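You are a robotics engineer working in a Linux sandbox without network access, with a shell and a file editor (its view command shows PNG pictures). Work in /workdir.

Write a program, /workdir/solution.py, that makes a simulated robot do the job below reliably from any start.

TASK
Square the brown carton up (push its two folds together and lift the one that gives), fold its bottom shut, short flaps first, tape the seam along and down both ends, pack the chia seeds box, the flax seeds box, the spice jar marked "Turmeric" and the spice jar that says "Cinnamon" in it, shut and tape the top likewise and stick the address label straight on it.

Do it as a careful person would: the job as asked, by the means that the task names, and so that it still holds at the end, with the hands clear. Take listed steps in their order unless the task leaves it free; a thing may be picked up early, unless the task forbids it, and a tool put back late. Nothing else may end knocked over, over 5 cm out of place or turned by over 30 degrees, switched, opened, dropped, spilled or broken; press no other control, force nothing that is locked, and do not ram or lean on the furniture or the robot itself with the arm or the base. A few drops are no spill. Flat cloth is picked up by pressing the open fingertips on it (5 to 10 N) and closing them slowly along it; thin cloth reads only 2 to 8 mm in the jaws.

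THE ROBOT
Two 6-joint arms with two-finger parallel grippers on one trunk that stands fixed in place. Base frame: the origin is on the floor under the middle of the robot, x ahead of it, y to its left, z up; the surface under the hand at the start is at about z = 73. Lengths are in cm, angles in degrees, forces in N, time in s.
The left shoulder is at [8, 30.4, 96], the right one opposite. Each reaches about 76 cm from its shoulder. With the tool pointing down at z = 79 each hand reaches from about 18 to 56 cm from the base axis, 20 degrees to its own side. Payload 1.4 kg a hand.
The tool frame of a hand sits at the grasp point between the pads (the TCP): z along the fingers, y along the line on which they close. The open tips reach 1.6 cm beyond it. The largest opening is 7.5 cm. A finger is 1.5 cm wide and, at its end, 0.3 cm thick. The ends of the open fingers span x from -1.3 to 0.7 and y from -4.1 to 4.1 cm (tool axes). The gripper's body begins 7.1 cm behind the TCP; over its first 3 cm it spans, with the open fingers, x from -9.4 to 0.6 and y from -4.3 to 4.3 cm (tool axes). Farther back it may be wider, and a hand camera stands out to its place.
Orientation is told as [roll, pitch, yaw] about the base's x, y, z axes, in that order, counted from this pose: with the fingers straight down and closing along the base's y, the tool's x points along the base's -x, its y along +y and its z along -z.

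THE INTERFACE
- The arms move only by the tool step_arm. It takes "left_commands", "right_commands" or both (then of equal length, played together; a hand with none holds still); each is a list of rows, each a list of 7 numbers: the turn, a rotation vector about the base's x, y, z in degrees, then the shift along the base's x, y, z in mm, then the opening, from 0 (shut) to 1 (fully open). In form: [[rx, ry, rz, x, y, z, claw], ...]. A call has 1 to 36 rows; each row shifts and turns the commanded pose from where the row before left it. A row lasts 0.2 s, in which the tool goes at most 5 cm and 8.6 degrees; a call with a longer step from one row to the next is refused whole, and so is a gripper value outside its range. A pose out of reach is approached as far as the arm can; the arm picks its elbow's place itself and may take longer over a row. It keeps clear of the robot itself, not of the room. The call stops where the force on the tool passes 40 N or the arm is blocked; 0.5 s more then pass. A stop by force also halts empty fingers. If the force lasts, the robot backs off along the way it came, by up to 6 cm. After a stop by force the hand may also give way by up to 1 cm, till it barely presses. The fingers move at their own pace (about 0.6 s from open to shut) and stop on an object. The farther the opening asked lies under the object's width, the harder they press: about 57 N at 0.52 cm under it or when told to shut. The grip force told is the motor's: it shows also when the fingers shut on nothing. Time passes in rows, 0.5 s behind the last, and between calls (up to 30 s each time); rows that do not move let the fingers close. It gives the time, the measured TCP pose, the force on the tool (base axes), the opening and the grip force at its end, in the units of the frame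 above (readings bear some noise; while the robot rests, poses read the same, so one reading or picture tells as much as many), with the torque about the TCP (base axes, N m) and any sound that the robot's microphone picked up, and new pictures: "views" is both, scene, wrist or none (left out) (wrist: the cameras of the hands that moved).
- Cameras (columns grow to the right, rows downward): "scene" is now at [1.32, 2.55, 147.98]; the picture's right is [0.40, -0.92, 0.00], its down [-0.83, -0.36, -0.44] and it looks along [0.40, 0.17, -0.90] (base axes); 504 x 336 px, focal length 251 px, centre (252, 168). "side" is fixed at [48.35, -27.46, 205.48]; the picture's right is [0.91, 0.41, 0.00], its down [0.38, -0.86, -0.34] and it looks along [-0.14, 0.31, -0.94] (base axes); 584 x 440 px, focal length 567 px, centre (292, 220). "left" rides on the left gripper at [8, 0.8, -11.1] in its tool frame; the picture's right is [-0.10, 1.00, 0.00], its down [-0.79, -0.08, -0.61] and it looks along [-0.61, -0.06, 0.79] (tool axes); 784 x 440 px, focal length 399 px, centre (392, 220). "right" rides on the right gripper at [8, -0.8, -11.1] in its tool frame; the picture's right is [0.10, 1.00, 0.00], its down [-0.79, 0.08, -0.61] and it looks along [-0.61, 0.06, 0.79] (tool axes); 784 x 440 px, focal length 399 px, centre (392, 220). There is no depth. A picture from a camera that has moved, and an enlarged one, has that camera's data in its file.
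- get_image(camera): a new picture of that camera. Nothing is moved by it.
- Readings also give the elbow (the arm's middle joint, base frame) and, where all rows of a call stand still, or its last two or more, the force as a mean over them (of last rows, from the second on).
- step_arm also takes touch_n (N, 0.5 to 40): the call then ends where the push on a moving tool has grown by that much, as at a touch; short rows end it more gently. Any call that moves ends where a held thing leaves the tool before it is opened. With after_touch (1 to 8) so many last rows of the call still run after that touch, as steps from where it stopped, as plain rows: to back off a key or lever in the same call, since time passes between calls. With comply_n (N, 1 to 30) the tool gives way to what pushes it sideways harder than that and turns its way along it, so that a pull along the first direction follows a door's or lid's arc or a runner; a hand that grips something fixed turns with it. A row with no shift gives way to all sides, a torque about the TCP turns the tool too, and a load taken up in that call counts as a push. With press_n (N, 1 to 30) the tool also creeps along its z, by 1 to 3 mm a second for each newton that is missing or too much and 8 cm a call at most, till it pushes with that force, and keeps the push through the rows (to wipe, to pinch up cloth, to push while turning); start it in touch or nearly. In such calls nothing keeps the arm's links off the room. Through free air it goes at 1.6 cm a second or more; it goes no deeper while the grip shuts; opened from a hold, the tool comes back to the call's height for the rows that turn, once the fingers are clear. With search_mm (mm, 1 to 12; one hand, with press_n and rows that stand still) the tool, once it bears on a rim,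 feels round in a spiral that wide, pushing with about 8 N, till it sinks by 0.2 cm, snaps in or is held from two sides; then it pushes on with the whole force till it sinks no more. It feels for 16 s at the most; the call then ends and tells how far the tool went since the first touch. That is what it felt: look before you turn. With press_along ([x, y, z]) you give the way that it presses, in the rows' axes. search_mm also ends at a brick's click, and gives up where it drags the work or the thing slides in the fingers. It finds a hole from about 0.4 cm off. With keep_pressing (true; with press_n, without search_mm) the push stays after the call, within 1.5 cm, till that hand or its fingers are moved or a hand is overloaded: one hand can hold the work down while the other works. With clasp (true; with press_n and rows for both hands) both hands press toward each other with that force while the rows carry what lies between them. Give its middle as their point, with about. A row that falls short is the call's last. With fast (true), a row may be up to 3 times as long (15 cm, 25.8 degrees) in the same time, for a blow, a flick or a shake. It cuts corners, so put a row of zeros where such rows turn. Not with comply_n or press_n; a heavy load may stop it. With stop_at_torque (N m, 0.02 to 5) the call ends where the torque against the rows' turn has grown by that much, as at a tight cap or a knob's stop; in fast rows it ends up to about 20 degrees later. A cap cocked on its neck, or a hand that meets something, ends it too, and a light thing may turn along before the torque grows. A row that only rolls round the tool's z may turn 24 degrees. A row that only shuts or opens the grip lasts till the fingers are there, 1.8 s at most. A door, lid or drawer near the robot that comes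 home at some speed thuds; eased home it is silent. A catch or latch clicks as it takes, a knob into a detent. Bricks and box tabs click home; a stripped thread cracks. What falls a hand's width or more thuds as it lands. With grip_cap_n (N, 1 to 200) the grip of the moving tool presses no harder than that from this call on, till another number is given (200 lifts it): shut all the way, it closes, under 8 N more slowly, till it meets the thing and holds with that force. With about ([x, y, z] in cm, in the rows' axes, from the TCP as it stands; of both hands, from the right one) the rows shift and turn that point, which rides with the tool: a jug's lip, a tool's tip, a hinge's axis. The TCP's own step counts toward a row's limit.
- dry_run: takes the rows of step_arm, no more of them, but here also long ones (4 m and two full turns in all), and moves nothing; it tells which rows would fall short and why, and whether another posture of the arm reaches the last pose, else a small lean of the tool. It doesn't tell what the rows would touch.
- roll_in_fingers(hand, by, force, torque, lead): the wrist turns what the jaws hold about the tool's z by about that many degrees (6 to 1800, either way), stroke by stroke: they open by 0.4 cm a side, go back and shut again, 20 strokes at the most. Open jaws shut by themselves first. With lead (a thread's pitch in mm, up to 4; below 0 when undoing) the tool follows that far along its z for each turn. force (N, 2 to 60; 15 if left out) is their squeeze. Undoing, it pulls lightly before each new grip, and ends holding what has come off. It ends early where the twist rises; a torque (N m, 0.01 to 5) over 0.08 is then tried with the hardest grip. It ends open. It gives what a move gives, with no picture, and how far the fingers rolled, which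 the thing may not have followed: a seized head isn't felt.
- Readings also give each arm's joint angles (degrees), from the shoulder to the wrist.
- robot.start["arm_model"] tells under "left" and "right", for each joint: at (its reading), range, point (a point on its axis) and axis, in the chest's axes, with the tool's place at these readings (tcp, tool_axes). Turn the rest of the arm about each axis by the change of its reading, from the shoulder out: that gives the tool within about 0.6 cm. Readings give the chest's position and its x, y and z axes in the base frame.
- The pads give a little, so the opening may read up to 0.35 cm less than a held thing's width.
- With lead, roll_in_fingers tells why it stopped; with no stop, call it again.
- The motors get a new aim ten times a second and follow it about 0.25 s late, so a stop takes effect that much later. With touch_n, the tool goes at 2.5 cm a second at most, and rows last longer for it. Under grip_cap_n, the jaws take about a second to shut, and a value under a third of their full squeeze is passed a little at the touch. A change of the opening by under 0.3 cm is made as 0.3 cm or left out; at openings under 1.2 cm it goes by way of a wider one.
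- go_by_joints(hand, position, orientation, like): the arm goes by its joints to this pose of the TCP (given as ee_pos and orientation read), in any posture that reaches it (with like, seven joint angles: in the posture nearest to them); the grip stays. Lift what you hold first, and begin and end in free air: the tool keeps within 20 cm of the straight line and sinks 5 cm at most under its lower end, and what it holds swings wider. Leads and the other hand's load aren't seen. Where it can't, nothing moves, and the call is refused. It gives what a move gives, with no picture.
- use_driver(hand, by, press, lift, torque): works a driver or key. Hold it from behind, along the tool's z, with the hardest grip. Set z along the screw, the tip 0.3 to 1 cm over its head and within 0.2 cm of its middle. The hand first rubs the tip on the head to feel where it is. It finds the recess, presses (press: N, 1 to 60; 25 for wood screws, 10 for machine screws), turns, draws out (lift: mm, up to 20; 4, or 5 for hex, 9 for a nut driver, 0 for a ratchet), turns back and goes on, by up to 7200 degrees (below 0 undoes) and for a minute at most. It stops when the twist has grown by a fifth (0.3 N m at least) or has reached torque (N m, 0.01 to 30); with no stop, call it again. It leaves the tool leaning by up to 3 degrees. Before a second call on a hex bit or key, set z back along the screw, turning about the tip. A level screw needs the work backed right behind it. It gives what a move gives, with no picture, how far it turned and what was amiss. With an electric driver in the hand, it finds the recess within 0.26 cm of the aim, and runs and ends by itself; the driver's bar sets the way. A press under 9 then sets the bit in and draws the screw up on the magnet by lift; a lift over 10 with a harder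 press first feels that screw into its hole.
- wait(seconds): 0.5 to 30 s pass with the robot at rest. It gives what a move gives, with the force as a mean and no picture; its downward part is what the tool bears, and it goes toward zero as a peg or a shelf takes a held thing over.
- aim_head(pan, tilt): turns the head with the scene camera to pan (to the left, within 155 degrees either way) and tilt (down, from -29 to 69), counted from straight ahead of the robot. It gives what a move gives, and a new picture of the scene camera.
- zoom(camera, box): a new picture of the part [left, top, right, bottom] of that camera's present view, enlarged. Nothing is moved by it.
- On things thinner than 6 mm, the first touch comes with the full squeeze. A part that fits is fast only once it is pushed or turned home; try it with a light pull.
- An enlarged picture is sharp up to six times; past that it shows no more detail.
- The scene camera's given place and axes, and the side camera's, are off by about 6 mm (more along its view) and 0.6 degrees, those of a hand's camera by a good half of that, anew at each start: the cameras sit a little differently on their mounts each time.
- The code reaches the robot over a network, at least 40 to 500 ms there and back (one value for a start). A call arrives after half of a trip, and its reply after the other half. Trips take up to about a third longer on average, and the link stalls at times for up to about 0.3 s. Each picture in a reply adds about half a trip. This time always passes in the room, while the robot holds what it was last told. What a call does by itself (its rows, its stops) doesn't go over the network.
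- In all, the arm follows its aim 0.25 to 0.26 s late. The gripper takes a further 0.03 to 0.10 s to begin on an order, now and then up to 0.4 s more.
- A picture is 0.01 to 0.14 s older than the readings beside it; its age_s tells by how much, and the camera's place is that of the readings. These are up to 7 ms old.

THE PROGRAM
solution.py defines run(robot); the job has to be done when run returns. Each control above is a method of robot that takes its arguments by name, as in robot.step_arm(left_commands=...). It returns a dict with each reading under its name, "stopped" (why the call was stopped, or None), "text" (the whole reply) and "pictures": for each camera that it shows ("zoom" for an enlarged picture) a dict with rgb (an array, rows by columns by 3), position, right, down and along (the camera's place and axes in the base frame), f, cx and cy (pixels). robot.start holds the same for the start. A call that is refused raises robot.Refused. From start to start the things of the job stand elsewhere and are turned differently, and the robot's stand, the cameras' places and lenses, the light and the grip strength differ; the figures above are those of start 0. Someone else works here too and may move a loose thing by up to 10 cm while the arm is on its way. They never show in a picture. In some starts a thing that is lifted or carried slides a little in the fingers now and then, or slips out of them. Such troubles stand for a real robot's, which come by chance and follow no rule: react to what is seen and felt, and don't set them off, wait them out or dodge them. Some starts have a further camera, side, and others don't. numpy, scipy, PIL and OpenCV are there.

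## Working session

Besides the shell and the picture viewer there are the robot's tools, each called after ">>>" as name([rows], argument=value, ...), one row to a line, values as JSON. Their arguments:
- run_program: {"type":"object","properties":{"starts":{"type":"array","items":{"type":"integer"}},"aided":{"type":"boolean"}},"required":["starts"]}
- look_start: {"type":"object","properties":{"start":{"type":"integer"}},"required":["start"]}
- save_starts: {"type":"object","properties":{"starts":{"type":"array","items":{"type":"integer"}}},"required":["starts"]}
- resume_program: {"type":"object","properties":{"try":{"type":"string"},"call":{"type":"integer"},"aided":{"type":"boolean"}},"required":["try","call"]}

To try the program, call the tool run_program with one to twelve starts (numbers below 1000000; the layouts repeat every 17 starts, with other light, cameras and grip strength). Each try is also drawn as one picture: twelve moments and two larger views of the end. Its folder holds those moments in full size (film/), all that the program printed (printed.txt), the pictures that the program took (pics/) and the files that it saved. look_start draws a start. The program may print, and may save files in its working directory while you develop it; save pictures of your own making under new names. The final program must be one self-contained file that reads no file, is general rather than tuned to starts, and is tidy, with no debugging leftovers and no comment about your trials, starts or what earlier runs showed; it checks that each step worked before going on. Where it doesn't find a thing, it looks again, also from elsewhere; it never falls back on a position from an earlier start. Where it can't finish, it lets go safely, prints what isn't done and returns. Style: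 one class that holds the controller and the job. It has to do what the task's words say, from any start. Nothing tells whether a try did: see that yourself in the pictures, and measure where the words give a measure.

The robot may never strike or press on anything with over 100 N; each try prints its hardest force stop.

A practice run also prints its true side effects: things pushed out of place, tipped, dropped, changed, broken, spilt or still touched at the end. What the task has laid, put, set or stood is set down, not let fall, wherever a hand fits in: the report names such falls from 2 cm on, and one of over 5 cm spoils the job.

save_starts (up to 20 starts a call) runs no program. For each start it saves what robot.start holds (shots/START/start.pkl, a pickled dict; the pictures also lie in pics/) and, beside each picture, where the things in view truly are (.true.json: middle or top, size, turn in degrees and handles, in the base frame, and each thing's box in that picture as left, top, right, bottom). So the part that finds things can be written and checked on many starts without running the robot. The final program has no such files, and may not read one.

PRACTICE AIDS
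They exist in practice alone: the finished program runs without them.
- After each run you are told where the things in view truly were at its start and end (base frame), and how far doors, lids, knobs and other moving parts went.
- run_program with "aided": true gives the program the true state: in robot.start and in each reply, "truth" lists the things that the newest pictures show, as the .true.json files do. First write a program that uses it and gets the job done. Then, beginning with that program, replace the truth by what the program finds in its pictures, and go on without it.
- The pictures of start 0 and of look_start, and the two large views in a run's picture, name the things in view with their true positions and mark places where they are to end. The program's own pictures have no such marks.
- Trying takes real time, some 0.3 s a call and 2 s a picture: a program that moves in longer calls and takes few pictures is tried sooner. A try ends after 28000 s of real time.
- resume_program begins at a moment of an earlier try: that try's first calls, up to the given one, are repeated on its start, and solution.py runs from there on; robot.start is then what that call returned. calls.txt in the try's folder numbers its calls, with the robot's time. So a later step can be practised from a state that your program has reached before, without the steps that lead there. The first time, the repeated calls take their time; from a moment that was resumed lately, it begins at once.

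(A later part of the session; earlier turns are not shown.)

>>> run_program(starts=[285,286,287,288,289,290,291,292,293,294,295,296])

```text
start 285: the program ran to its end; ended at 1548 s after 592 calls; force stops 0; side effects: none; picture: runs/158_start285/film.png
truly, at the start (base frame, cm): brown carton middle [51.3, -6.9, 73.2], turned -70.0 degrees; chia seeds box middle [55.8, 38.9, 77.2], turned -172.0 degrees; brown carton inside top [47.3, -8.3, 79.8], turned -70.0 degrees; flax seeds box middle [45.1, 38.1, 77.2], turned 179.0 degrees; spice jar middle [55.0, 47.3, 77.0], turned -166.0 degrees; spice jar middle [44.5, 46.6, 77.0], turned 176.0 degrees; address label middle [51.3, 28.4, 81.0], turned -176.0 degrees; brown carton left bottom flap middle [43.1, -7.1, 73.8], turned to 0.0 degrees (shut 90.0, open 0.0); brown carton front bottom flap middle [43.6, -9.6, 73.2], turned to 0.0 degrees (shut 90.0, open 0.0); lid middle [44.5, 46.6, 79.9], turned 176.0 degrees; brown carton left wall middle [50.4, -4.5, 73.8], turned to 2.0 degrees (shut 90.0, open 0.0); brown carton back bottom flap middle [48.0, -21.8, 74.0], turned to 0.0 degrees (shut 90.0, open 0.0); brown carton left top flap middle [57.7, -1.9, 73.8], turned to 0.0 degrees (shut 90.0, open 0.0); brown carton front top flap middle [58.9, -4.1, 73.2], turned to 0.0 degrees (shut 90.0, open 0.0); label feeder middle [51.6, 24.6, 77.2], turned -176.0 degrees; lid middle [55.0, 47.3, 79.9], turned -166.0 degrees
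truly, at the end (base frame, cm): chia seeds box middle [51.2, -19.2, 77.4], turned -140.0 degrees; brown carton inside top [47.1, -18.3, 73.8], turned -48.0 degrees; flax seeds box middle [46.9, -14.1, 77.4], turned -139.0 degrees; spice jar middle [46.7, -23.2, 77.2], turned 111.0 degrees; spice jar middle [42.8, -18.2, 77.2], turned -172.0 degrees; address label middle [49.2, -16.1, 83.0], turned -136.0 degrees; parcel fittings tray middle [49.3, -45.1, 73.4], turned -86.0 degrees; red tape gun middle [49.5, -44.8, 76.4], turned 5.0 degrees; brown carton back wall middle [42.1, -22.8, 78.0], turned to 90.0 degrees (shut 90.0, open 0.0); brown carton back top flap middle [44.5, -20.6, 82.8], turned to 90.2 degrees (shut 90.0, open 0.0); lid middle [46.7, -23.2, 80.2], turned 111.0 degrees
truly, parts that move: brown carton left bottom flap turns from 90 (shut) to 0 (open) degrees: 0 at the start, 0 to 96.5 on the way, 89.6 at the end; brown carton front bottom flap turns from 90 (shut) to 0 (open) degrees: 0 at the start, -1.4 to 90.4 on the way, 90 at the end; brown carton left wall turns from 90 (shut) to 0 (open) degrees: 2 at the start, 2 to 135 on the way, 90 at the end; brown carton back bottom flap turns from 90 (shut) to 0 (open) degrees: 0 at the start, -14.2 to 90.4 on the way, 90 at the end; brown carton left top flap turns from 90 (shut) to 0 (open) degrees: 0 at the start, 0 to 100.1 on the way, 89.9 at the end; brown carton front top flap turns from 90 (shut) to 0 (open) degrees: 0 at the start, -12 to 90.4 on the way, 90.2 at the end; brown carton back wall turns from 90 (shut) to 0 (open) degrees: 178 at the start, 45 to 178 on the way, 90 at the end; brown carton right bottom flap turns from 90 (shut) to 0 (open) degrees: -0 at the start, -0.5 to 103.9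 on the way, 89.6 at the end
Setback: an arm was stopped: stopped in row 19 (left hand): the held thing left the tool; the commanded pose is now the measured one.
The carton is packed, taped and labelled.

start 286: the program ran to its end; ended at 1560 s after 580 calls; force stops 0; side effects: none; picture: runs/158_start286/film.png
truly, at the start (base frame, cm): brown carton middle [39.9, -26.1, 73.2], turned -88.0 degrees; chia seeds box middle [42.0, 12.3, 77.2], turned -93.0 degrees; brown carton inside top [35.7, -26.2, 79.9], turned -88.0 degrees; flax seeds box middle [40.7, 1.6, 77.2], turned -102.0 degrees; spice jar middle [33.5, 13.1, 77.0], turned -87.0 degrees; spice jar middle [32.2, 2.7, 77.0], turned -105.0 degrees; address label middle [51.4, 5.8, 81.0], turned -97.0 degrees; lid middle [33.5, 13.1, 79.9], turned -87.0 degrees; lid middle [32.2, 2.7, 79.9], turned -105.0 degrees; brown carton left bottom flap middle [32.1, -23.8, 73.8], turned to 0.0 degrees (shut 90.0, open 0.0); brown carton left wall middle [39.8, -23.6, 73.8], turned to 2.0 degrees (shut 90.0, open 0.0); brown carton front bottom flap middle [31.8, -26.3, 73.2], turned to -0.0 degrees (shut 90.0, open 0.0); brown carton left top flap middle [47.6, -23.3, 73.8], turned to 0.0 degrees (shut 90.0, open 0.0); parcel parts tray middle [45.3, 6.6, 73.4], turned -97.0 degrees; brown carton front top flap middle [48.1, -25.8, 73.2], turned to -0.0 degrees (shut 90.0, open 0.0); label feeder middle [55.1, 5.4, 77.2], turned -97.0 degrees
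truly, at the end (base frame, cm): chia seeds box middle [50.7, -21.4, 77.4], turned -142.0 degrees; brown carton inside top [46.7, -20.3, 73.8], turned -52.0 degrees; flax seeds box middle [46.6, -16.4, 77.4], turned 39.0 degrees; spice jar middle [46.3, -25.7, 77.2], turned -20.0 degrees; spice jar middle [42.0, -19.7, 77.2], turned -124.0 degrees; address label middle [48.5, -18.1, 83.0], turned -142.0 degrees; red tape gun middle [42.8, -61.6, 76.4], turned 0.0 degrees; parcel fittings tray middle [43.2, -61.9, 73.4], turned -89.0 degrees; brown carton back wall middle [41.5, -24.5, 78.0], turned to 90.4 degrees (shut 90.0, open 0.0); brown carton back top flap middle [44.1, -22.5, 82.8], turned to 90.2 degrees (shut 90.0, open 0.0); lid middle [46.3, -25.6, 80.2], turned -20.0 degrees
truly, parts that move: brown carton left bottom flap turns from 90 (shut) to 0 (open) degrees: 0 at the start, 0 to 110.6 on the way, 89.6 at the end; brown carton left wall turns from 90 (shut) to 0 (open) degrees: 2 at the start, 2 to 135 on the way, 89.6 at the end; brown carton front bottom flap turns from 90 (shut) to 0 (open) degrees: -0 at the start, -1 to 90.4 on the way, 90 at the end; brown carton left top flap turns from 90 (shut) to 0 (open) degrees: 0 at the start, 0 to 99.9 on the way, 89.9 at the end; brown carton front top flap turns from 90 (shut) to 0 (open) degrees: -0 at the start, -11.1 to 90.4 on the way, 90.2 at the end; brown carton back bottom flap turns from 90 (shut) to 0 (open) degrees: 0 at the start, -14.5 to 90.4 on the way, 90 at the end; brown carton back wall turns from 90 (shut) to 0 (open) degrees: 178 at the start, 45 to 178 on the way, 90.4 at the end; brown carton back top flap turns from 90 (shut) to 0 (open) degrees: 0 at the start, -1.4 to 90.4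 on the way, 90.2 at the end
The carton is packed, taped and labelled.

start 287: the program ran to its end; ended at 1769 s after 652 calls; force stops 0; side effects: none; picture: runs/158_start287/film.png
truly, at the start (base frame, cm): brown carton middle [51.7, -17.8, 73.2], turned -101.0 degrees; chia seeds box middle [50.8, 9.1, 77.2], turned 46.0 degrees; brown carton inside top [47.6, -17.0, 79.8], turned -101.0 degrees; flax seeds box middle [58.8, 16.2, 77.2], turned 37.0 degrees; spice jar middle [56.6, 2.9, 77.0], turned 52.0 degrees; spice jar middle [64.4, 9.9, 77.0], turned 34.0 degrees; address label middle [47.9, 20.1, 81.0], turned 42.0 degrees; label feeder middle [45.4, 23.0, 77.2], turned 42.0 degrees; brown carton left bottom flap middle [44.6, -13.9, 73.8], turned to 0.0 degrees (shut 90.0, open 0.0); brown carton front bottom flap middle [43.8, -16.3, 73.2], turned to 0.0 degrees (shut 90.0, open 0.0); brown carton back bottom flap middle [41.3, -29.0, 74.0], turned to 0.0 degrees (shut 90.0, open 0.0); brown carton left wall middle [52.2, -15.4, 73.8], turned to 2.0 degrees (shut 90.0, open 0.0); parcel parts tray middle [52.0, 15.6, 73.4], turned 42.0 degrees; lid middle [56.6, 2.9, 79.9], turned 52.0 degrees; brown carton right bottom flap middle [41.2, -31.5, 73.4], turned to -0.0 degrees (shut 90.0, open 0.0); brown carton back wall middle [49.2, -30.6, 74.0], turned to 178.0 degrees (shut 90.0, open 0.0)
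truly, at the end (base frame, cm): brown carton middle [51.9, -13.9, 78.0], turned -47.0 degrees; chia seeds box middle [50.9, -19.0, 77.4], turned -137.0 degrees; brown carton inside top [47.0, -18.5, 73.8], turned -47.0 degrees; flax seeds box middle [47.0, -14.6, 77.4], turned 43.0 degrees; spice jar middle [46.8, -23.1, 77.2], turned -11.0 degrees; spice jar middle [42.5, -17.7, 77.2], turned -73.0 degrees; address label middle [49.5, -16.7, 83.0], turned 43.0 degrees; parcel fittings tray middle [53.3, -56.9, 73.4], turned -88.0 degrees; red tape gun middle [53.3, -57.0, 76.4], turned 2.0 degrees; brown carton back wall middle [42.1, -23.1, 78.0], turned to 90.5 degrees (shut 90.0, open 0.0)
truly, parts that move: brown carton left bottom flap turns from 90 (shut) to 0 (open) degrees: 0 at the start, 0 to 111.1 on the way, 89.6 at the end; brown carton front bottom flap turns from 90 (shut) to 0 (open) degrees: 0 at the start, -0.7 to 90.4 on the way, 90 at the end; brown carton back bottom flap turns from 90 (shut) to 0 (open) degrees: 0 at the start, -13 to 90.4 on the way, 90 at the end; brown carton left wall turns from 90 (shut) to 0 (open) degrees: 2 at the start, 2 to 135 on the way, 89.5 at the end; brown carton right bottom flap turns from 90 (shut) to 0 (open) degrees: -0 at the start, -2.1 to 104.1 on the way, 89.6 at the end; brown carton back wall turns from 90 (shut) to 0 (open) degrees: 178 at the start, 45 to 178 on the way, 90.5 at the end; brown carton left top flap turns from 90 (shut) to 0 (open) degrees: 0 at the start, 0 to 99.9 on the way, 89.9 at the end; brown carton front top flap turns from 90 (shut) to 0 (open) degrees: 0 at the start, -10.6 to 90.4 on the way, 90.2 at the end
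The carton is packed, taped and labelled.

start 288: the program ran to its end; ended at 1623 s after 572 calls; force stops 0; side effects: none; picture: runs/158_start288/film.png
truly, at the start (base frame, cm): brown carton middle [45.8, -10.5, 73.2], turned -88.0 degrees; chia seeds box middle [38.1, 24.2, 77.2], turned -19.0 degrees; brown carton inside top [41.5, -10.6, 79.8], turned -88.0 degrees; flax seeds box middle [47.9, 20.0, 77.2], turned -28.0 degrees; spice jar middle [34.9, 16.3, 77.0], turned -13.0 degrees; spice jar middle [44.5, 12.2, 77.0], turned -31.0 degrees; address label middle [46.9, 31.4, 81.0], turned -23.0 degrees; brown carton left bottom flap middle [37.9, -8.2, 73.8], turned to 0.0 degrees (shut 90.0, open 0.0); brown carton front bottom flap middle [37.6, -10.7, 73.2], turned to 0.0 degrees (shut 90.0, open 0.0); lid middle [34.9, 16.3, 79.9], turned -13.0 degrees; lid middle [44.5, 12.2, 79.9], turned -31.0 degrees; brown carton left wall middle [45.7, -8.0, 73.8], turned to 2.0 degrees (shut 90.0, open 0.0); brown carton back bottom flap middle [38.0, -23.7, 74.0], turned to 0.0 degrees (shut 90.0, open 0.0); label feeder middle [48.4, 34.9, 77.2], turned -23.0 degrees; brown carton back wall middle [46.2, -23.5, 74.0], turned to 178.0 degrees (shut 90.0, open 0.0); brown carton left top flap middle [53.4, -7.7, 73.8], turned to 0.0 degrees (shut 90.0, open 0.0)
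truly, at the end (base frame, cm): chia seeds box middle [50.5, -19.7, 77.4], turned 42.0 degrees; brown carton inside top [46.6, -18.6, 73.8], turned -49.0 degrees; flax seeds box middle [46.5, -14.6, 77.4], turned 41.0 degrees; spice jar middle [46.5, -23.6, 77.2], turned 58.0 degrees; spice jar middle [42.6, -18.5, 77.2], turned 27.0 degrees; address label middle [48.4, -16.4, 83.0], turned -139.0 degrees; red tape gun middle [44.5, -46.7, 76.4], turned -8.0 degrees; parcel fittings tray middle [44.3, -46.9, 73.4], turned -98.0 degrees; label feeder middle [48.4, 34.9, 77.2], turned -23.0 degrees; brown carton back wall middle [41.6, -23.1, 78.0], turned to 90.3 degrees (shut 90.0, open 0.0); brown carton back top flap middle [44.1, -20.9, 82.8], turned to 90.2 degrees (shut 90.0, open 0.0); lid middle [46.5, -23.6, 80.2], turned 58.0 degrees
truly, parts that move: brown carton left bottom flap turns from 90 (shut) to 0 (open) degrees: 0 at the start, 0 to 112.3 on the way, 89.6 at the end; brown carton front bottom flap turns from 90 (shut) to 0 (open) degrees: 0 at the start, -0.1 to 90.4 on the way, 90 at the end; brown carton left wall turns from 90 (shut) to 0 (open) degrees: 2 at the start, 2 to 91.7 on the way, 89.7 at the end; brown carton back bottom flap turns from 90 (shut) to 0 (open) degrees: 0 at the start, -13.3 to 90.4 on the way, 90 at the end; brown carton back wall turns from 90 (shut) to 0 (open) degrees: 178 at the start, 45 to 178 on the way, 90.3 at the end; brown carton left top flap turns from 90 (shut) to 0 (open) degrees: 0 at the start, 0 to 99.9 on the way, 89.9 at the end; brown carton front top flap turns from 90 (shut) to 0 (open) degrees: 0 at the start, -12 to 90.4 on the way, 90.2 at the end; brown carton right bottom flap turns from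 90 (shut) to 0 (open) degrees: -0 at the start, -1.7 to 104.3 on the way, 89.6 at the end
The carton is packed, taped and labelled.

start 289: the program ran to its end; ended at 1593 s after 603 calls; force stops 0; side effects: none; picture: runs/158_start289/film.png
truly, at the start (base frame, cm): brown carton middle [33.4, -1.2, 73.2], turned -84.0 degrees; chia seeds box middle [35.5, 38.8, 77.2], turned -134.0 degrees; brown carton inside top [29.2, -1.6, 79.8], turned -84.0 degrees; flax seeds box middle [27.5, 31.7, 77.2], turned -143.0 degrees; spice jar middle [29.7, 45.1, 77.0], turned -128.0 degrees; spice jar middle [21.9, 38.1, 77.0], turned -146.0 degrees; address label middle [38.4, 27.8, 81.0], turned -138.0 degrees; lid middle [29.7, 45.1, 79.9], turned -128.0 degrees; lid middle [21.9, 38.1, 79.9], turned -146.0 degrees; brown carton left bottom flap middle [25.4, 0.6, 73.8], turned to 0.0 degrees (shut 90.0, open 0.0); brown carton left wall middle [33.1, 1.3, 73.8], turned to 2.0 degrees (shut 90.0, open 0.0); brown carton front bottom flap middle [25.3, -2.0, 73.2], turned to 0.0 degrees (shut 90.0, open 0.0); parcel parts tray middle [34.3, 32.4, 73.4], turned -138.0 degrees; label feeder middle [40.9, 25.0, 77.2], turned -138.0 degrees; brown carton left top flap middle [40.8, 2.1, 73.8], turned to 0.0 degrees (shut 90.0, open 0.0); brown carton front top flap middle [41.5, -0.4, 73.2], turned to 0.0 degrees (shut 90.0, open 0.0)
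truly, at the end (base frame, cm): chia seeds box middle [51.3, -18.5, 77.4], turned -140.0 degrees; brown carton inside top [46.9, -17.7, 73.8], turned -49.0 degrees; flax seeds box middle [46.5, -13.9, 77.4], turned -139.0 degrees; spice jar middle [46.9, -22.5, 77.2], turned -117.0 degrees; spice jar middle [42.3, -17.7, 77.2], turned -103.0 degrees; address label middle [49.0, -15.5, 83.0], turned -139.0 degrees; red tape gun middle [32.8, -42.3, 76.4], turned 1.0 degrees; parcel fittings tray middle [33.0, -42.7, 73.4], turned -89.0 degrees; parcel parts tray middle [34.3, 32.4, 73.4], turned -138.0 degrees; label feeder middle [40.9, 25.0, 77.2], turned -138.0 degrees
truly, parts that move: brown carton left bottom flap turns from 90 (shut) to 0 (open) degrees: 0 at the start, -0.9 to 110.2 on the way, 89.6 at the end; brown carton left wall turns from 90 (shut) to 0 (open) degrees: 2 at the start, 2 to 91.7 on the way, 89.6 at the end; brown carton front bottom flap turns from 90 (shut) to 0 (open) degrees: 0 at the start, -1.6 to 90.4 on the way, 90 at the end; brown carton left top flap turns from 90 (shut) to 0 (open) degrees: 0 at the start, 0 to 100.1 on the way, 89.9 at the end; brown carton front top flap turns from 90 (shut) to 0 (open) degrees: 0 at the start, -11.6 to 90.4 on the way, 90.2 at the end; brown carton back bottom flap turns from 90 (shut) to 0 (open) degrees: 0 at the start, -13.9 to 90.4 on the way, 90 at the end; brown carton back wall turns from 90 (shut) to 0 (open) degrees: 178 at the start, 45 to 178 on the way, 90.4 at the end; brown carton back top flap turns from 90 (shut) to 0 (open) degrees: 0 at the start, -0.2 to 90.4 on the way, 90.2 at the end
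The carton is packed, taped and labelled.

start 290: the program ran to its end; ended at 1840 s after 593 calls; force stops 0; side effects: none; picture: runs/158_start290/film.png
truly, at the start (base frame, cm): brown carton middle [40.9, -8.2, 73.2], turned -102.0 degrees; chia seeds box middle [47.4, 16.6, 77.2], turned 97.0 degrees; brown carton inside top [36.8, -7.4, 79.8], turned -102.0 degrees; flax seeds box middle [46.8, 27.3, 77.2], turned 88.0 degrees; spice jar middle [55.9, 17.3, 77.0], turned 103.0 degrees; spice jar middle [55.3, 27.8, 77.0], turned 85.0 degrees; address label middle [37.0, 21.3, 81.0], turned 93.0 degrees; brown carton left bottom flap middle [33.8, -4.2, 73.8], turned to 0.0 degrees (shut 90.0, open 0.0); brown carton front bottom flap middle [32.9, -6.6, 73.2], turned to 0.0 degrees (shut 90.0, open 0.0); brown carton left wall middle [41.4, -5.8, 73.8], turned to 2.0 degrees (shut 90.0, open 0.0); brown carton back bottom flap middle [30.3, -19.3, 74.0], turned to 0.0 degrees (shut 90.0, open 0.0); brown carton back wall middle [38.3, -21.0, 74.0], turned to 178.0 degrees (shut 90.0, open 0.0); label feeder middle [33.2, 21.0, 77.2], turned 93.0 degrees; brown carton left top flap middle [49.0, -7.3, 73.8], turned to 0.0 degrees (shut 90.0, open 0.0); brown carton front top flap middle [48.9, -9.9, 73.2], turned to 0.0 degrees (shut 90.0, open 0.0); brown carton back top flap middle [46.3, -22.6, 74.0], turned to 0.0 degrees (shut 90.0, open 0.0)
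truly, at the end (base frame, cm): brown carton middle [51.5, -14.3, 78.0], turned -48.0 degrees; chia seeds box middle [50.5, -19.7, 77.4], turned -138.0 degrees; brown carton inside top [46.6, -18.8, 73.8], turned -48.0 degrees; flax seeds box middle [46.2, -14.8, 77.4], turned -138.0 degrees; spice jar middle [46.2, -23.4, 77.2], turned 26.0 degrees; spice jar middle [42.1, -18.5, 77.2], turned -141.0 degrees; address label middle [49.3, -17.3, 83.0], turned 42.0 degrees; red tape gun middle [43.9, -49.3, 76.4], turned 11.0 degrees; parcel fittings tray middle [44.3, -49.3, 73.4], turned -79.0 degrees; label feeder middle [33.2, 21.1, 77.2], turned 93.0 degrees; brown carton back wall middle [41.7, -23.4, 78.0], turned to 90.5 degrees (shut 90.0, open 0.0); brown carton back top flap middle [44.2, -21.1, 82.8], turned to 90.2 degrees (shut 90.0, open 0.0)
truly, parts that move: brown carton left bottom flap turns from 90 (shut) to 0 (open) degrees: 0 at the start, -0.6 to 107.8 on the way, 89.6 at the end; brown carton front bottom flap turns from 90 (shut) to 0 (open) degrees: 0 at the start, -1.4 to 90.4 on the way, 90 at the end; brown carton left wall turns from 90 (shut) to 0 (open) degrees: 2 at the start, 2 to 91.7 on the way, 89.5 at the end; brown carton back bottom flap turns from 90 (shut) to 0 (open) degrees: 0 at the start, -13 to 90.4 on the way, 90 at the end; brown carton back wall turns from 90 (shut) to 0 (open) degrees: 178 at the start, 45 to 178 on the way, 90.5 at the end; brown carton left top flap turns from 90 (shut) to 0 (open) degrees: 0 at the start, 0 to 100.2 on the way, 89.9 at the end; brown carton front top flap turns from 90 (shut) to 0 (open) degrees: 0 at the start, -10.4 to 90.4 on the way, 90.2 at the end; brown carton back top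 flap turns from 90 (shut) to 0 (open) degrees: 0 at the start, 0 to 90.4 on the way, 90.2 at the end
The carton is packed, taped and labelled.

start 291: the program ran to its end; ended at 1560 s after 562 calls; force stops 0; side effects: none; picture: runs/158_start291/film.png
truly, at the start (base frame, cm): brown carton middle [40.4, -9.9, 73.2], turned -94.0 degrees; chia seeds box middle [32.5, 17.2, 77.2], turned 21.0 degrees; brown carton inside top [36.2, -9.7, 79.8], turned -94.0 degrees; flax seeds box middle [42.7, 20.4, 77.2], turned 12.0 degrees; spice jar middle [35.2, 9.1, 77.0], turned 27.0 degrees; spice jar middle [45.2, 12.2, 77.0], turned 9.0 degrees; address label middle [34.5, 28.4, 81.0], turned 17.0 degrees; lid middle [35.2, 9.1, 79.9], turned 27.0 degrees; label feeder middle [33.3, 32.0, 77.2], turned 17.0 degrees; brown carton left bottom flap middle [32.8, -6.9, 73.8], turned to 0.0 degrees (shut 90.0, open 0.0); brown carton front bottom flap middle [32.2, -9.4, 73.2], turned to 0.0 degrees (shut 90.0, open 0.0); lid middle [45.2, 12.2, 79.9], turned 9.0 degrees; parcel parts tray middle [36.3, 22.6, 73.4], turned 17.0 degrees; brown carton left wall middle [40.5, -7.4, 73.8], turned to 2.0 degrees (shut 90.0, open 0.0); brown carton back bottom flap middle [31.4, -22.4, 74.0], turned to 0.0 degrees (shut 90.0, open 0.0); brown carton back wall middle [39.5, -22.9, 74.0], turned to 178.0 degrees (shut 90.0, open 0.0)
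truly, at the end (base frame, cm): chia seeds box middle [51.0, -19.0, 77.4], turned 42.0 degrees; flax seeds box middle [46.5, -14.5, 77.4], turned 42.0 degrees; spice jar middle [46.8, -22.9, 77.2], turned 80.0 degrees; spice jar middle [42.7, -18.2, 77.2], turned 72.0 degrees; address label middle [48.8, -15.9, 83.0], turned -136.0 degrees; red tape gun middle [37.8, -45.4, 76.4], turned -3.0 degrees; parcel fittings tray middle [37.9, -45.6, 73.4], turned -93.0 degrees; label feeder middle [33.3, 32.0, 77.2], turned 17.0 degrees; brown carton back wall middle [42.1, -23.0, 78.0], turned to 90.4 degrees (shut 90.0, open 0.0); brown carton back top flap middle [44.5, -20.8, 82.8], turned to 90.2 degrees (shut 90.0, open 0.0)
truly, parts that move: brown carton left bottom flap turns from 90 (shut) to 0 (open) degrees: 0 at the start, -0.5 to 105.2 on the way, 89.6 at the end; brown carton front bottom flap turns from 90 (shut) to 0 (open) degrees: 0 at the start, -1.5 to 90.4 on the way, 90 at the end; brown carton left wall turns from 90 (shut) to 0 (open) degrees: 2 at the start, 2 to 91.7 on the way, 89.6 at the end; brown carton back bottom flap turns from 90 (shut) to 0 (open) degrees: 0 at the start, -13.1 to 90.4 on the way, 90 at the end; brown carton back wall turns from 90 (shut) to 0 (open) degrees: 178 at the start, 45 to 178 on the way, 90.4 at the end; brown carton left top flap turns from 90 (shut) to 0 (open) degrees: 0 at the start, 0 to 97.9 on the way, 89.9 at the end; brown carton front top flap turns from 90 (shut) to 0 (open) degrees: 0 at the start, -13.4 to 90.4 on the way, 90.2 at the end; brown carton back top flap turns from 90 (shut) to 0 (open) degrees: 0 at the start, 0 to 90.4 on the way, 90.2 at the end
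The carton is packed, taped and labelled.

start 292: the program ran to its end; ended at 1065 s after 373 calls; force stops 0; side effects: none; picture: runs/158_start292/film.png
truly, at the start (base frame, cm): brown carton middle [47.2, -14.4, 73.2], turned -86.0 degrees; chia seeds box middle [43.1, 16.8, 77.2], turned -76.0 degrees; brown carton inside top [43.0, -14.6, 79.8], turned -86.0 degrees; flax seeds box middle [45.0, 6.3, 77.2], turned -85.0 degrees; spice jar middle [34.7, 15.1, 77.0], turned -70.0 degrees; spice jar middle [36.6, 4.8, 77.0], turned -88.0 degrees; address label middle [53.9, 13.5, 81.0], turned -80.0 degrees; lid middle [36.6, 4.8, 79.9], turned -88.0 degrees; brown carton left bottom flap middle [39.4, -12.3, 73.8], turned to 0.0 degrees (shut 90.0, open 0.0); brown carton front bottom flap middle [39.1, -14.9, 73.2], turned to 0.0 degrees (shut 90.0, open 0.0); brown carton left wall middle [47.1, -11.9, 73.8], turned to 2.0 degrees (shut 90.0, open 0.0); lid middle [34.7, 15.1, 79.9], turned -70.0 degrees; brown carton back bottom flap middle [39.9, -27.8, 74.0], turned to 0.0 degrees (shut 90.0, open 0.0); brown carton left top flap middle [54.8, -11.4, 73.8], turned to 0.0 degrees (shut 90.0, open 0.0); brown carton back wall middle [48.0, -27.3, 74.0], turned to 178.0 degrees (shut 90.0, open 0.0); brown carton front top flap middle [55.4, -13.9, 73.2], turned to 0.0 degrees (shut 90.0, open 0.0)
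truly, at the end (base frame, cm): brown carton middle [45.8, -16.5, 78.0], turned -100.0 degrees; chia seeds box middle [43.1, 16.8, 77.2], turned -76.0 degrees; brown carton inside top [39.2, -15.3, 73.8], turned -100.0 degrees; flax seeds box middle [45.0, 6.3, 77.2], turned -85.0 degrees; spice jar middle [34.7, 15.1, 77.0], turned -70.0 degrees; spice jar middle [36.6, 4.8, 77.0], turned -88.0 degrees; address label middle [53.9, 13.5, 81.0], turned -80.0 degrees; brown carton right top flap middle [37.6, -24.4, 85.7], turned to 0.0 degrees (shut 90.0, open 0.0); red tape gun middle [48.6, -52.5, 76.4], turned 31.0 degrees; parcel fittings tray middle [48.9, -50.4, 73.4], turned -89.0 degrees; brown carton right wall middle [37.6, -24.4, 78.0], turned to 89.7 degrees (shut 90.0, open 0.0); brown carton back top flap middle [32.6, -14.2, 86.1], turned to 1.1 degrees (shut 90.0, open 0.0)
truly, parts that move: brown carton left bottom flap turns from 90 (shut) to 0 (open) degrees: 0 at the start, 0 to 105.1 on the way, 89.9 at the end; brown carton front bottom flap turns from 90 (shut) to 0 (open) degrees: 0 at the start, -4.4 to 90.4 on the way, 90.2 at the end; brown carton left wall turns from 90 (shut) to 0 (open) degrees: 2 at the start, 2 to 132.1 on the way, 89.7 at the end; brown carton back bottom flap turns from 90 (shut) to 0 (open) degrees: 0 at the start, -12.1 to 90.4 on the way, 90.3 at the end; brown carton left top flap turns from 90 (shut) to 0 (open) degrees: 0 at the start, 0 to 0 on the way, -0 at the end; brown carton back wall turns from 90 (shut) to 0 (open) degrees: 178 at the start, 47.9 to 178 on the way, 90.3 at the end; brown carton front top flap turns from 90 (shut) to 0 (open) degrees: 0 at the start, -13.1 to 1.3 on the way, 0.7 at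 the end; brown carton right bottom flap turns from 90 (shut) to 0 (open) degrees: -0 at the start, -0.2 to 109.9 on the way, 89.9 at the end
Setback: found no way to pack the chia seeds box.
Setback: found no way to pack the chia seeds box.
Setback: found no way to pack the chia seeds box.
Setback: found no way to pack the chia seeds box.
Setback: found no way to pack the chia seeds box.
Gave up: found no way to pack the chia seeds box. Not done: pack the chia seeds box, pack the flax seeds box, pack the turmeric jar, pack the cinnamon jar, fold the short top flaps, fold the long top flaps, tape the top, stick the label on, put the tape gun back, take the hands away

start 293: the program ran to its end; ended at 1885 s after 674 calls; force stops 0; side effects: none; picture: runs/158_start293/film.png
truly, at the start (base frame, cm): brown carton middle [51.7, -6.3, 73.2], turned -82.0 degrees; chia seeds box middle [52.4, 25.7, 77.2], turned -93.0 degrees; brown carton inside top [47.5, -6.9, 79.8], turned -82.0 degrees; flax seeds box middle [51.0, 15.1, 77.2], turned -102.0 degrees; spice jar middle [44.0, 26.6, 77.0], turned -87.0 degrees; spice jar middle [42.6, 16.2, 77.0], turned -105.0 degrees; address label middle [61.8, 19.2, 81.0], turned -97.0 degrees; brown carton left bottom flap middle [43.7, -4.9, 73.8], turned to 0.0 degrees (shut 90.0, open 0.0); brown carton front bottom flap middle [43.7, -7.5, 73.2], turned to 0.0 degrees (shut 90.0, open 0.0); brown carton back bottom flap middle [45.5, -20.3, 74.0], turned to 0.0 degrees (shut 90.0, open 0.0); brown carton left wall middle [51.4, -3.8, 73.8], turned to 2.0 degrees (shut 90.0, open 0.0); lid middle [42.6, 16.2, 79.9], turned -105.0 degrees; brown carton back wall middle [53.5, -19.2, 74.0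], turned to 178.0 degrees (shut 90.0, open 0.0); brown carton left top flap middle [59.0, -2.8, 73.8], turned to 0.0 degrees (shut 90.0, open 0.0); brown carton front top flap middle [59.8, -5.2, 73.2], turned to 0.0 degrees (shut 90.0, open 0.0); lid middle [44.0, 26.6, 79.9], turned -87.0 degrees
truly, at the end (base frame, cm): brown carton middle [51.7, -14.4, 78.0], turned -48.0 degrees; chia seeds box middle [51.1, -19.7, 77.4], turned 41.0 degrees; brown carton inside top [46.8, -18.8, 73.8], turned -48.0 degrees; flax seeds box middle [46.5, -14.8, 77.4], turned 41.0 degrees; spice jar middle [46.5, -23.7, 77.2], turned -89.0 degrees; spice jar middle [42.2, -18.5, 77.2], turned -60.0 degrees; address label middle [48.6, -16.7, 83.0], turned -137.0 degrees; brown carton back wall middle [41.8, -23.4, 78.0], turned to 90.3 degrees (shut 90.0, open 0.0); parcel fittings tray middle [54.4, -44.2, 73.4], turned -89.0 degrees; brown carton back top flap middle [44.3, -21.1, 82.8], turned to 90.2 degrees (shut 90.0, open 0.0); red tape gun middle [54.5, -44.3, 76.4], turned 1.0 degrees
truly, parts that move: brown carton left bottom flap turns from 90 (shut) to 0 (open) degrees: 0 at the start, 0 to 101.9 on the way, 89.6 at the end; brown carton front bottom flap turns from 90 (shut) to 0 (open) degrees: 0 at the start, -0.1 to 90.4 on the way, 90 at the end; brown carton back bottom flap turns from 90 (shut) to 0 (open) degrees: 0 at the start, -13 to 90.4 on the way, 90 at the end; brown carton left wall turns from 90 (shut) to 0 (open) degrees: 2 at the start, 2 to 91.8 on the way, 89.7 at the end; brown carton back wall turns from 90 (shut) to 0 (open) degrees: 178 at the start, 45 to 178 on the way, 90.3 at the end; brown carton left top flap turns from 90 (shut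) to 0 (open) degrees: 0 at the start, 0 to 97 on the way, 89.9 at the end; brown carton front top flap turns from 90 (shut) to 0 (open) degrees: 0 at the start, -10 to 90.4 on the way, 90.2 at the end; brown carton back top flap turns from 90 (shut) to 0 (open) degrees: 0 at the start, -1.3 to 90.4 on the way, 90.2 at the end
Setback: something is in the way of the left hand.
Setback: an arm was stopped: stopped in row 5 (right hand): the held thing left the tool; the commanded pose is now the measured one.
The carton is packed, taped and labelled.

start 294: the program ran to its end; ended at 1628 s after 631 calls; force stops 0; side effects: none; picture: runs/158_start294/film.png
truly, at the start (base frame, cm): brown carton middle [34.4, -13.4, 73.2], turned -92.0 degrees; chia seeds box middle [36.9, 15.4, 77.2], turned -87.0 degrees; brown carton inside top [30.2, -13.3, 79.8], turned -92.0 degrees; flax seeds box middle [36.7, 4.7, 77.2], turned -96.0 degrees; spice jar middle [28.4, 15.4, 77.0], turned -81.0 degrees; spice jar middle [28.2, 4.9, 77.0], turned -99.0 degrees; address label middle [46.9, 10.1, 81.0], turned -91.0 degrees; lid middle [28.4, 15.4, 79.9], turned -81.0 degrees; lid middle [28.2, 4.9, 79.9], turned -99.0 degrees; brown carton left wall middle [34.5, -10.9, 73.8], turned to 2.0 degrees (shut 90.0, open 0.0); brown carton left bottom flap middle [26.7, -10.7, 73.8], turned to 0.0 degrees (shut 90.0, open 0.0); brown carton front bottom flap middle [26.3, -13.2, 73.2], turned to 0.0 degrees (shut 90.0, open 0.0); parcel parts tray middle [40.8, 10.2, 73.4], turned -91.0 degrees; brown carton left top flap middle [42.2, -11.1, 73.8], turned to 0.0 degrees (shut 90.0, open 0.0); brown carton front top flap middle [42.5, -13.6, 73.2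], turned to 0.0 degrees (shut 90.0, open 0.0); brown carton back wall middle [34.1, -26.4, 74.0], turned to 178.0 degrees (shut 90.0, open 0.0)
truly, at the end (base frame, cm): brown carton middle [52.3, -15.1, 78.0], turned -50.0 degrees; chia seeds box middle [51.0, -20.3, 77.4], turned -140.0 degrees; flax seeds box middle [46.7, -15.3, 77.4], turned 40.0 degrees; spice jar middle [46.6, -23.8, 77.2], turned -102.0 degrees; spice jar middle [42.5, -18.5, 77.2], turned -108.0 degrees; address label middle [49.1, -17.6, 83.0], turned -140.0 degrees; red tape gun middle [39.5, -48.4, 76.4], turned -3.0 degrees; parcel fittings tray middle [39.4, -48.6, 73.4], turned -93.0 degrees; brown carton back wall middle [42.0, -23.7, 78.0], turned to 90.4 degrees (shut 90.0, open 0.0); brown carton back top flap middle [44.6, -21.6, 82.8], turned to 90.2 degrees (shut 90.0, open 0.0)
truly, parts that move: brown carton left wall turns from 90 (shut) to 0 (open) degrees: 2 at the start, 2 to 135 on the way, 89.6 at the end; brown carton left bottom flap turns from 90 (shut) to 0 (open) degrees: 0 at the start, 0 to 109.2 on the way, 89.6 at the end; brown carton front bottom flap turns from 90 (shut) to 0 (open) degrees: 0 at the start, 0 to 90.4 on the way, 90 at the end; brown carton left top flap turns from 90 (shut) to 0 (open) degrees: 0 at the start, 0 to 99.2 on the way, 89.9 at the end; brown carton front top flap turns from 90 (shut) to 0 (open) degrees: 0 at the start, -11.4 to 90.4 on the way, 90.2 at the end; brown carton back wall turns from 90 (shut) to 0 (open) degrees: 178 at the start, 45 to 178 on the way, 90.4 at the end; brown carton back bottom flap turns from 90 (shut) to 0 (open) degrees: 0 at the start, -13.6 to 90.4 on the way, 90 at the end; brown carton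 back top flap turns from 90 (shut) to 0 (open) degrees: 0 at the start, 0 to 90.4 on the way, 90.2 at the end
Setback: an arm was stopped: stopped in row 6 (right hand): the held thing left the tool; the commanded pose is now the measured one.
The carton is packed, taped and labelled.

start 295: the program ran to its end; ended at 1692 s after 673 calls; force stops 0; side effects: none; picture: runs/158_start295/film.png
truly, at the start (base frame, cm): brown carton middle [44.8, -28.2, 73.2], turned 29.0 degrees; chia seeds box middle [45.8, 25.4, 77.2], turned -154.0 degrees; brown carton inside top [46.8, -31.9, 79.8], turned 29.0 degrees; flax seeds box middle [35.9, 21.4, 77.2], turned -163.0 degrees; spice jar middle [42.4, 33.2, 77.0], turned -148.0 degrees; spice jar middle [32.7, 29.2, 77.0], turned -166.0 degrees; address label middle [44.8, 14.1, 81.0], turned -158.0 degrees; lid middle [32.7, 29.2, 79.9], turned -166.0 degrees; lid middle [42.4, 33.2, 79.9], turned -148.0 degrees; brown carton left top flap middle [38.9, -22.6, 73.8], turned to 0.0 degrees (shut 90.0, open 0.0); brown carton front top flap middle [40.9, -21.0, 73.2], turned to 0.0 degrees (shut 90.0, open 0.0); brown carton left wall middle [42.6, -29.4, 73.8], turned to 2.0 degrees (shut 90.0, open 0.0); brown carton back top flap middle [52.3, -14.8, 74.0], turned to 0.0 degrees (shut 90.0, open 0.0); brown carton right top flap middle [54.7, -14.0, 73.4], turned to -0.0 degrees (shut 90.0, open 0.0); parcel parts tray middle [42.5, 19.8, 73.4], turned -158.0 degrees; brown carton left bottom flap middle [46.3, -36.2, 73.8], turned to 0.0 degrees (shut 90.0, open 0.0)
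truly, at the end (base frame, cm): chia seeds box middle [50.6, -19.6, 77.4], turned -139.0 degrees; brown carton inside top [46.6, -18.5, 73.8], turned -48.0 degrees; flax seeds box middle [46.5, -14.5, 77.4], turned -138.0 degrees; spice jar middle [46.4, -23.5, 77.2], turned -107.0 degrees; spice jar middle [42.5, -18.6, 77.2], turned -136.0 degrees; address label middle [48.5, -16.3, 83.0], turned -138.0 degrees; red tape gun middle [44.2, -56.9, 76.4], turned -8.0 degrees; parcel fittings tray middle [44.4, -57.5, 73.4], turned -98.0 degrees; brown carton back wall middle [41.7, -23.0, 78.0], turned to 90.4 degrees (shut 90.0, open 0.0); brown carton back top flap middle [44.1, -20.8, 82.8], turned to 90.2 degrees (shut 90.0, open 0.0)
truly, parts that move: brown carton left top flap turns from 90 (shut) to 0 (open) degrees: 0 at the start, 0 to 100.1 on the way, 89.9 at the end; brown carton front top flap turns from 90 (shut) to 0 (open) degrees: 0 at the start, -10.4 to 90.4 on the way, 90.2 at the end; brown carton left wall turns from 90 (shut) to 0 (open) degrees: 2 at the start, 2 to 135 on the way, 89.6 at the end; brown carton back top flap turns from 90 (shut) to 0 (open) degrees: 0 at the start, 0 to 90.4 on the way, 90.2 at the end; brown carton right top flap turns from 90 (shut) to 0 (open) degrees: -0 at the start, -0 to 100.2 on the way, 89.9 at the end; brown carton left bottom flap turns from 90 (shut) to 0 (open) degrees: 0 at the start, 0 to 110.1 on the way, 89.6 at the end; brown carton back wall turns from 90 (shut) to 0 (open) degrees: 178 at the start, 45 to 178 on the way, 90.4 at the end; brown carton front bottom flap turns from 90 (shut) to 0 (open) degrees: 0 at the start, -0.3 to 90.4 on the way, 90 at the end
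Setback: the roller got stuck.
The carton is packed, taped and labelled.

start 296: the program ran to its end; ended at 1718 s after 680 calls; force stops 0; side effects: none; picture: runs/158_start296/film.png
truly, at the start (base frame, cm): brown carton middle [34.3, -18.7, 73.2], turned -83.0 degrees; chia seeds box middle [34.0, 18.4, 77.2], turned -86.0 degrees; brown carton inside top [30.1, -19.3, 79.8], turned -83.0 degrees; flax seeds box middle [34.1, 7.7, 77.2], turned -95.0 degrees; spice jar middle [25.5, 18.2, 77.0], turned -80.0 degrees; spice jar middle [25.6, 7.7, 77.0], turned -98.0 degrees; address label middle [44.1, 13.3, 81.0], turned -90.0 degrees; lid middle [25.5, 18.2, 79.9], turned -80.0 degrees; lid middle [25.6, 7.7, 79.9], turned -98.0 degrees; parcel parts tray middle [38.0, 13.3, 73.4], turned -90.0 degrees; label feeder middle [47.9, 13.3, 77.2], turned -90.0 degrees; brown carton left bottom flap middle [26.3, -17.2, 73.8], turned to 0.0 degrees (shut 90.0, open 0.0); brown carton left wall middle [34.0, -16.2, 73.8], turned to 2.0 degrees (shut 90.0, open 0.0); brown carton front bottom flap middle [26.2, -19.7, 73.2], turned to 0.0 degrees (shut 90.0, open 0.0); brown carton left top flap middle [41.7, -15.3, 73.8], turned to 0.0 degrees (shut 90.0, open 0.0); brown carton front top flap middle [42.4, -17.7, 73.2], turned to 0.0 degrees (shut 90.0, open 0.0)
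truly, at the end (base frame, cm): chia seeds box middle [50.5, -18.8, 77.4], turned -138.0 degrees; brown carton inside top [47.2, -19.0, 73.8], turned -48.0 degrees; flax seeds box middle [46.8, -15.1, 77.4], turned 42.0 degrees; spice jar middle [47.0, -23.8, 77.2], turned 33.0 degrees; spice jar middle [42.6, -18.8, 77.2], turned -131.0 degrees; address label middle [45.9, -22.1, 83.0], turned -137.0 degrees; red tape gun middle [38.3, -55.8, 76.4], turned -1.0 degrees; parcel fittings tray middle [38.6, -56.3, 73.4], turned -90.0 degrees; brown carton back wall middle [42.2, -23.5, 78.0], turned to 90.3 degrees (shut 90.0, open 0.0); brown carton back top flap middle [44.7, -21.3, 82.8], turned to 90.3 degrees (shut 90.0, open 0.0)
truly, parts that move: brown carton left bottom flap turns from 90 (shut) to 0 (open) degrees: 0 at the start, -0.6 to 108.8 on the way, 89.6 at the end; brown carton left wall turns from 90 (shut) to 0 (open) degrees: 2 at the start, 2 to 135 on the way, 89.7 at the end; brown carton front bottom flap turns from 90 (shut) to 0 (open) degrees: 0 at the start, 0 to 90.4 on the way, 90 at the end; brown carton left top flap turns from 90 (shut) to 0 (open) degrees: 0 at the start, 0 to 100 on the way, 89.9 at the end; brown carton front top flap turns from 90 (shut) to 0 (open) degrees: 0 at the start, -9.8 to 90.4 on the way, 90.2 at the end; brown carton back bottom flap turns from 90 (shut) to 0 (open) degrees: 0 at the start, -12.7 to 90.4 on the way, 90 at the end; brown carton back wall turns from 90 (shut) to 0 (open) degrees: 178 at the start, 45 to 178 on the way, 90.3 at the end; brown carton back top flap turns from 90 (shut) to 0 (open) degrees: 0 at the start, -0.1 to 90.4 on the way, 90.3 at the end
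Setback: an arm was stopped: stopped in row 6 (left hand): the held thing left the tool; the commanded pose is now the measured one.
Setback: an arm was stopped: stopped in row 7 (right hand): the held thing left the tool; the commanded pose is now the measured one.
Setback: an arm was stopped: stopped in row 6 (left hand): the held thing left the tool; the commanded pose is now the measured one.
Setback: an arm was stopped: stopped in row 7 (right hand): the held thing left the tool; the commanded pose is now the measured one.
The carton is packed, taped and labelled.
```

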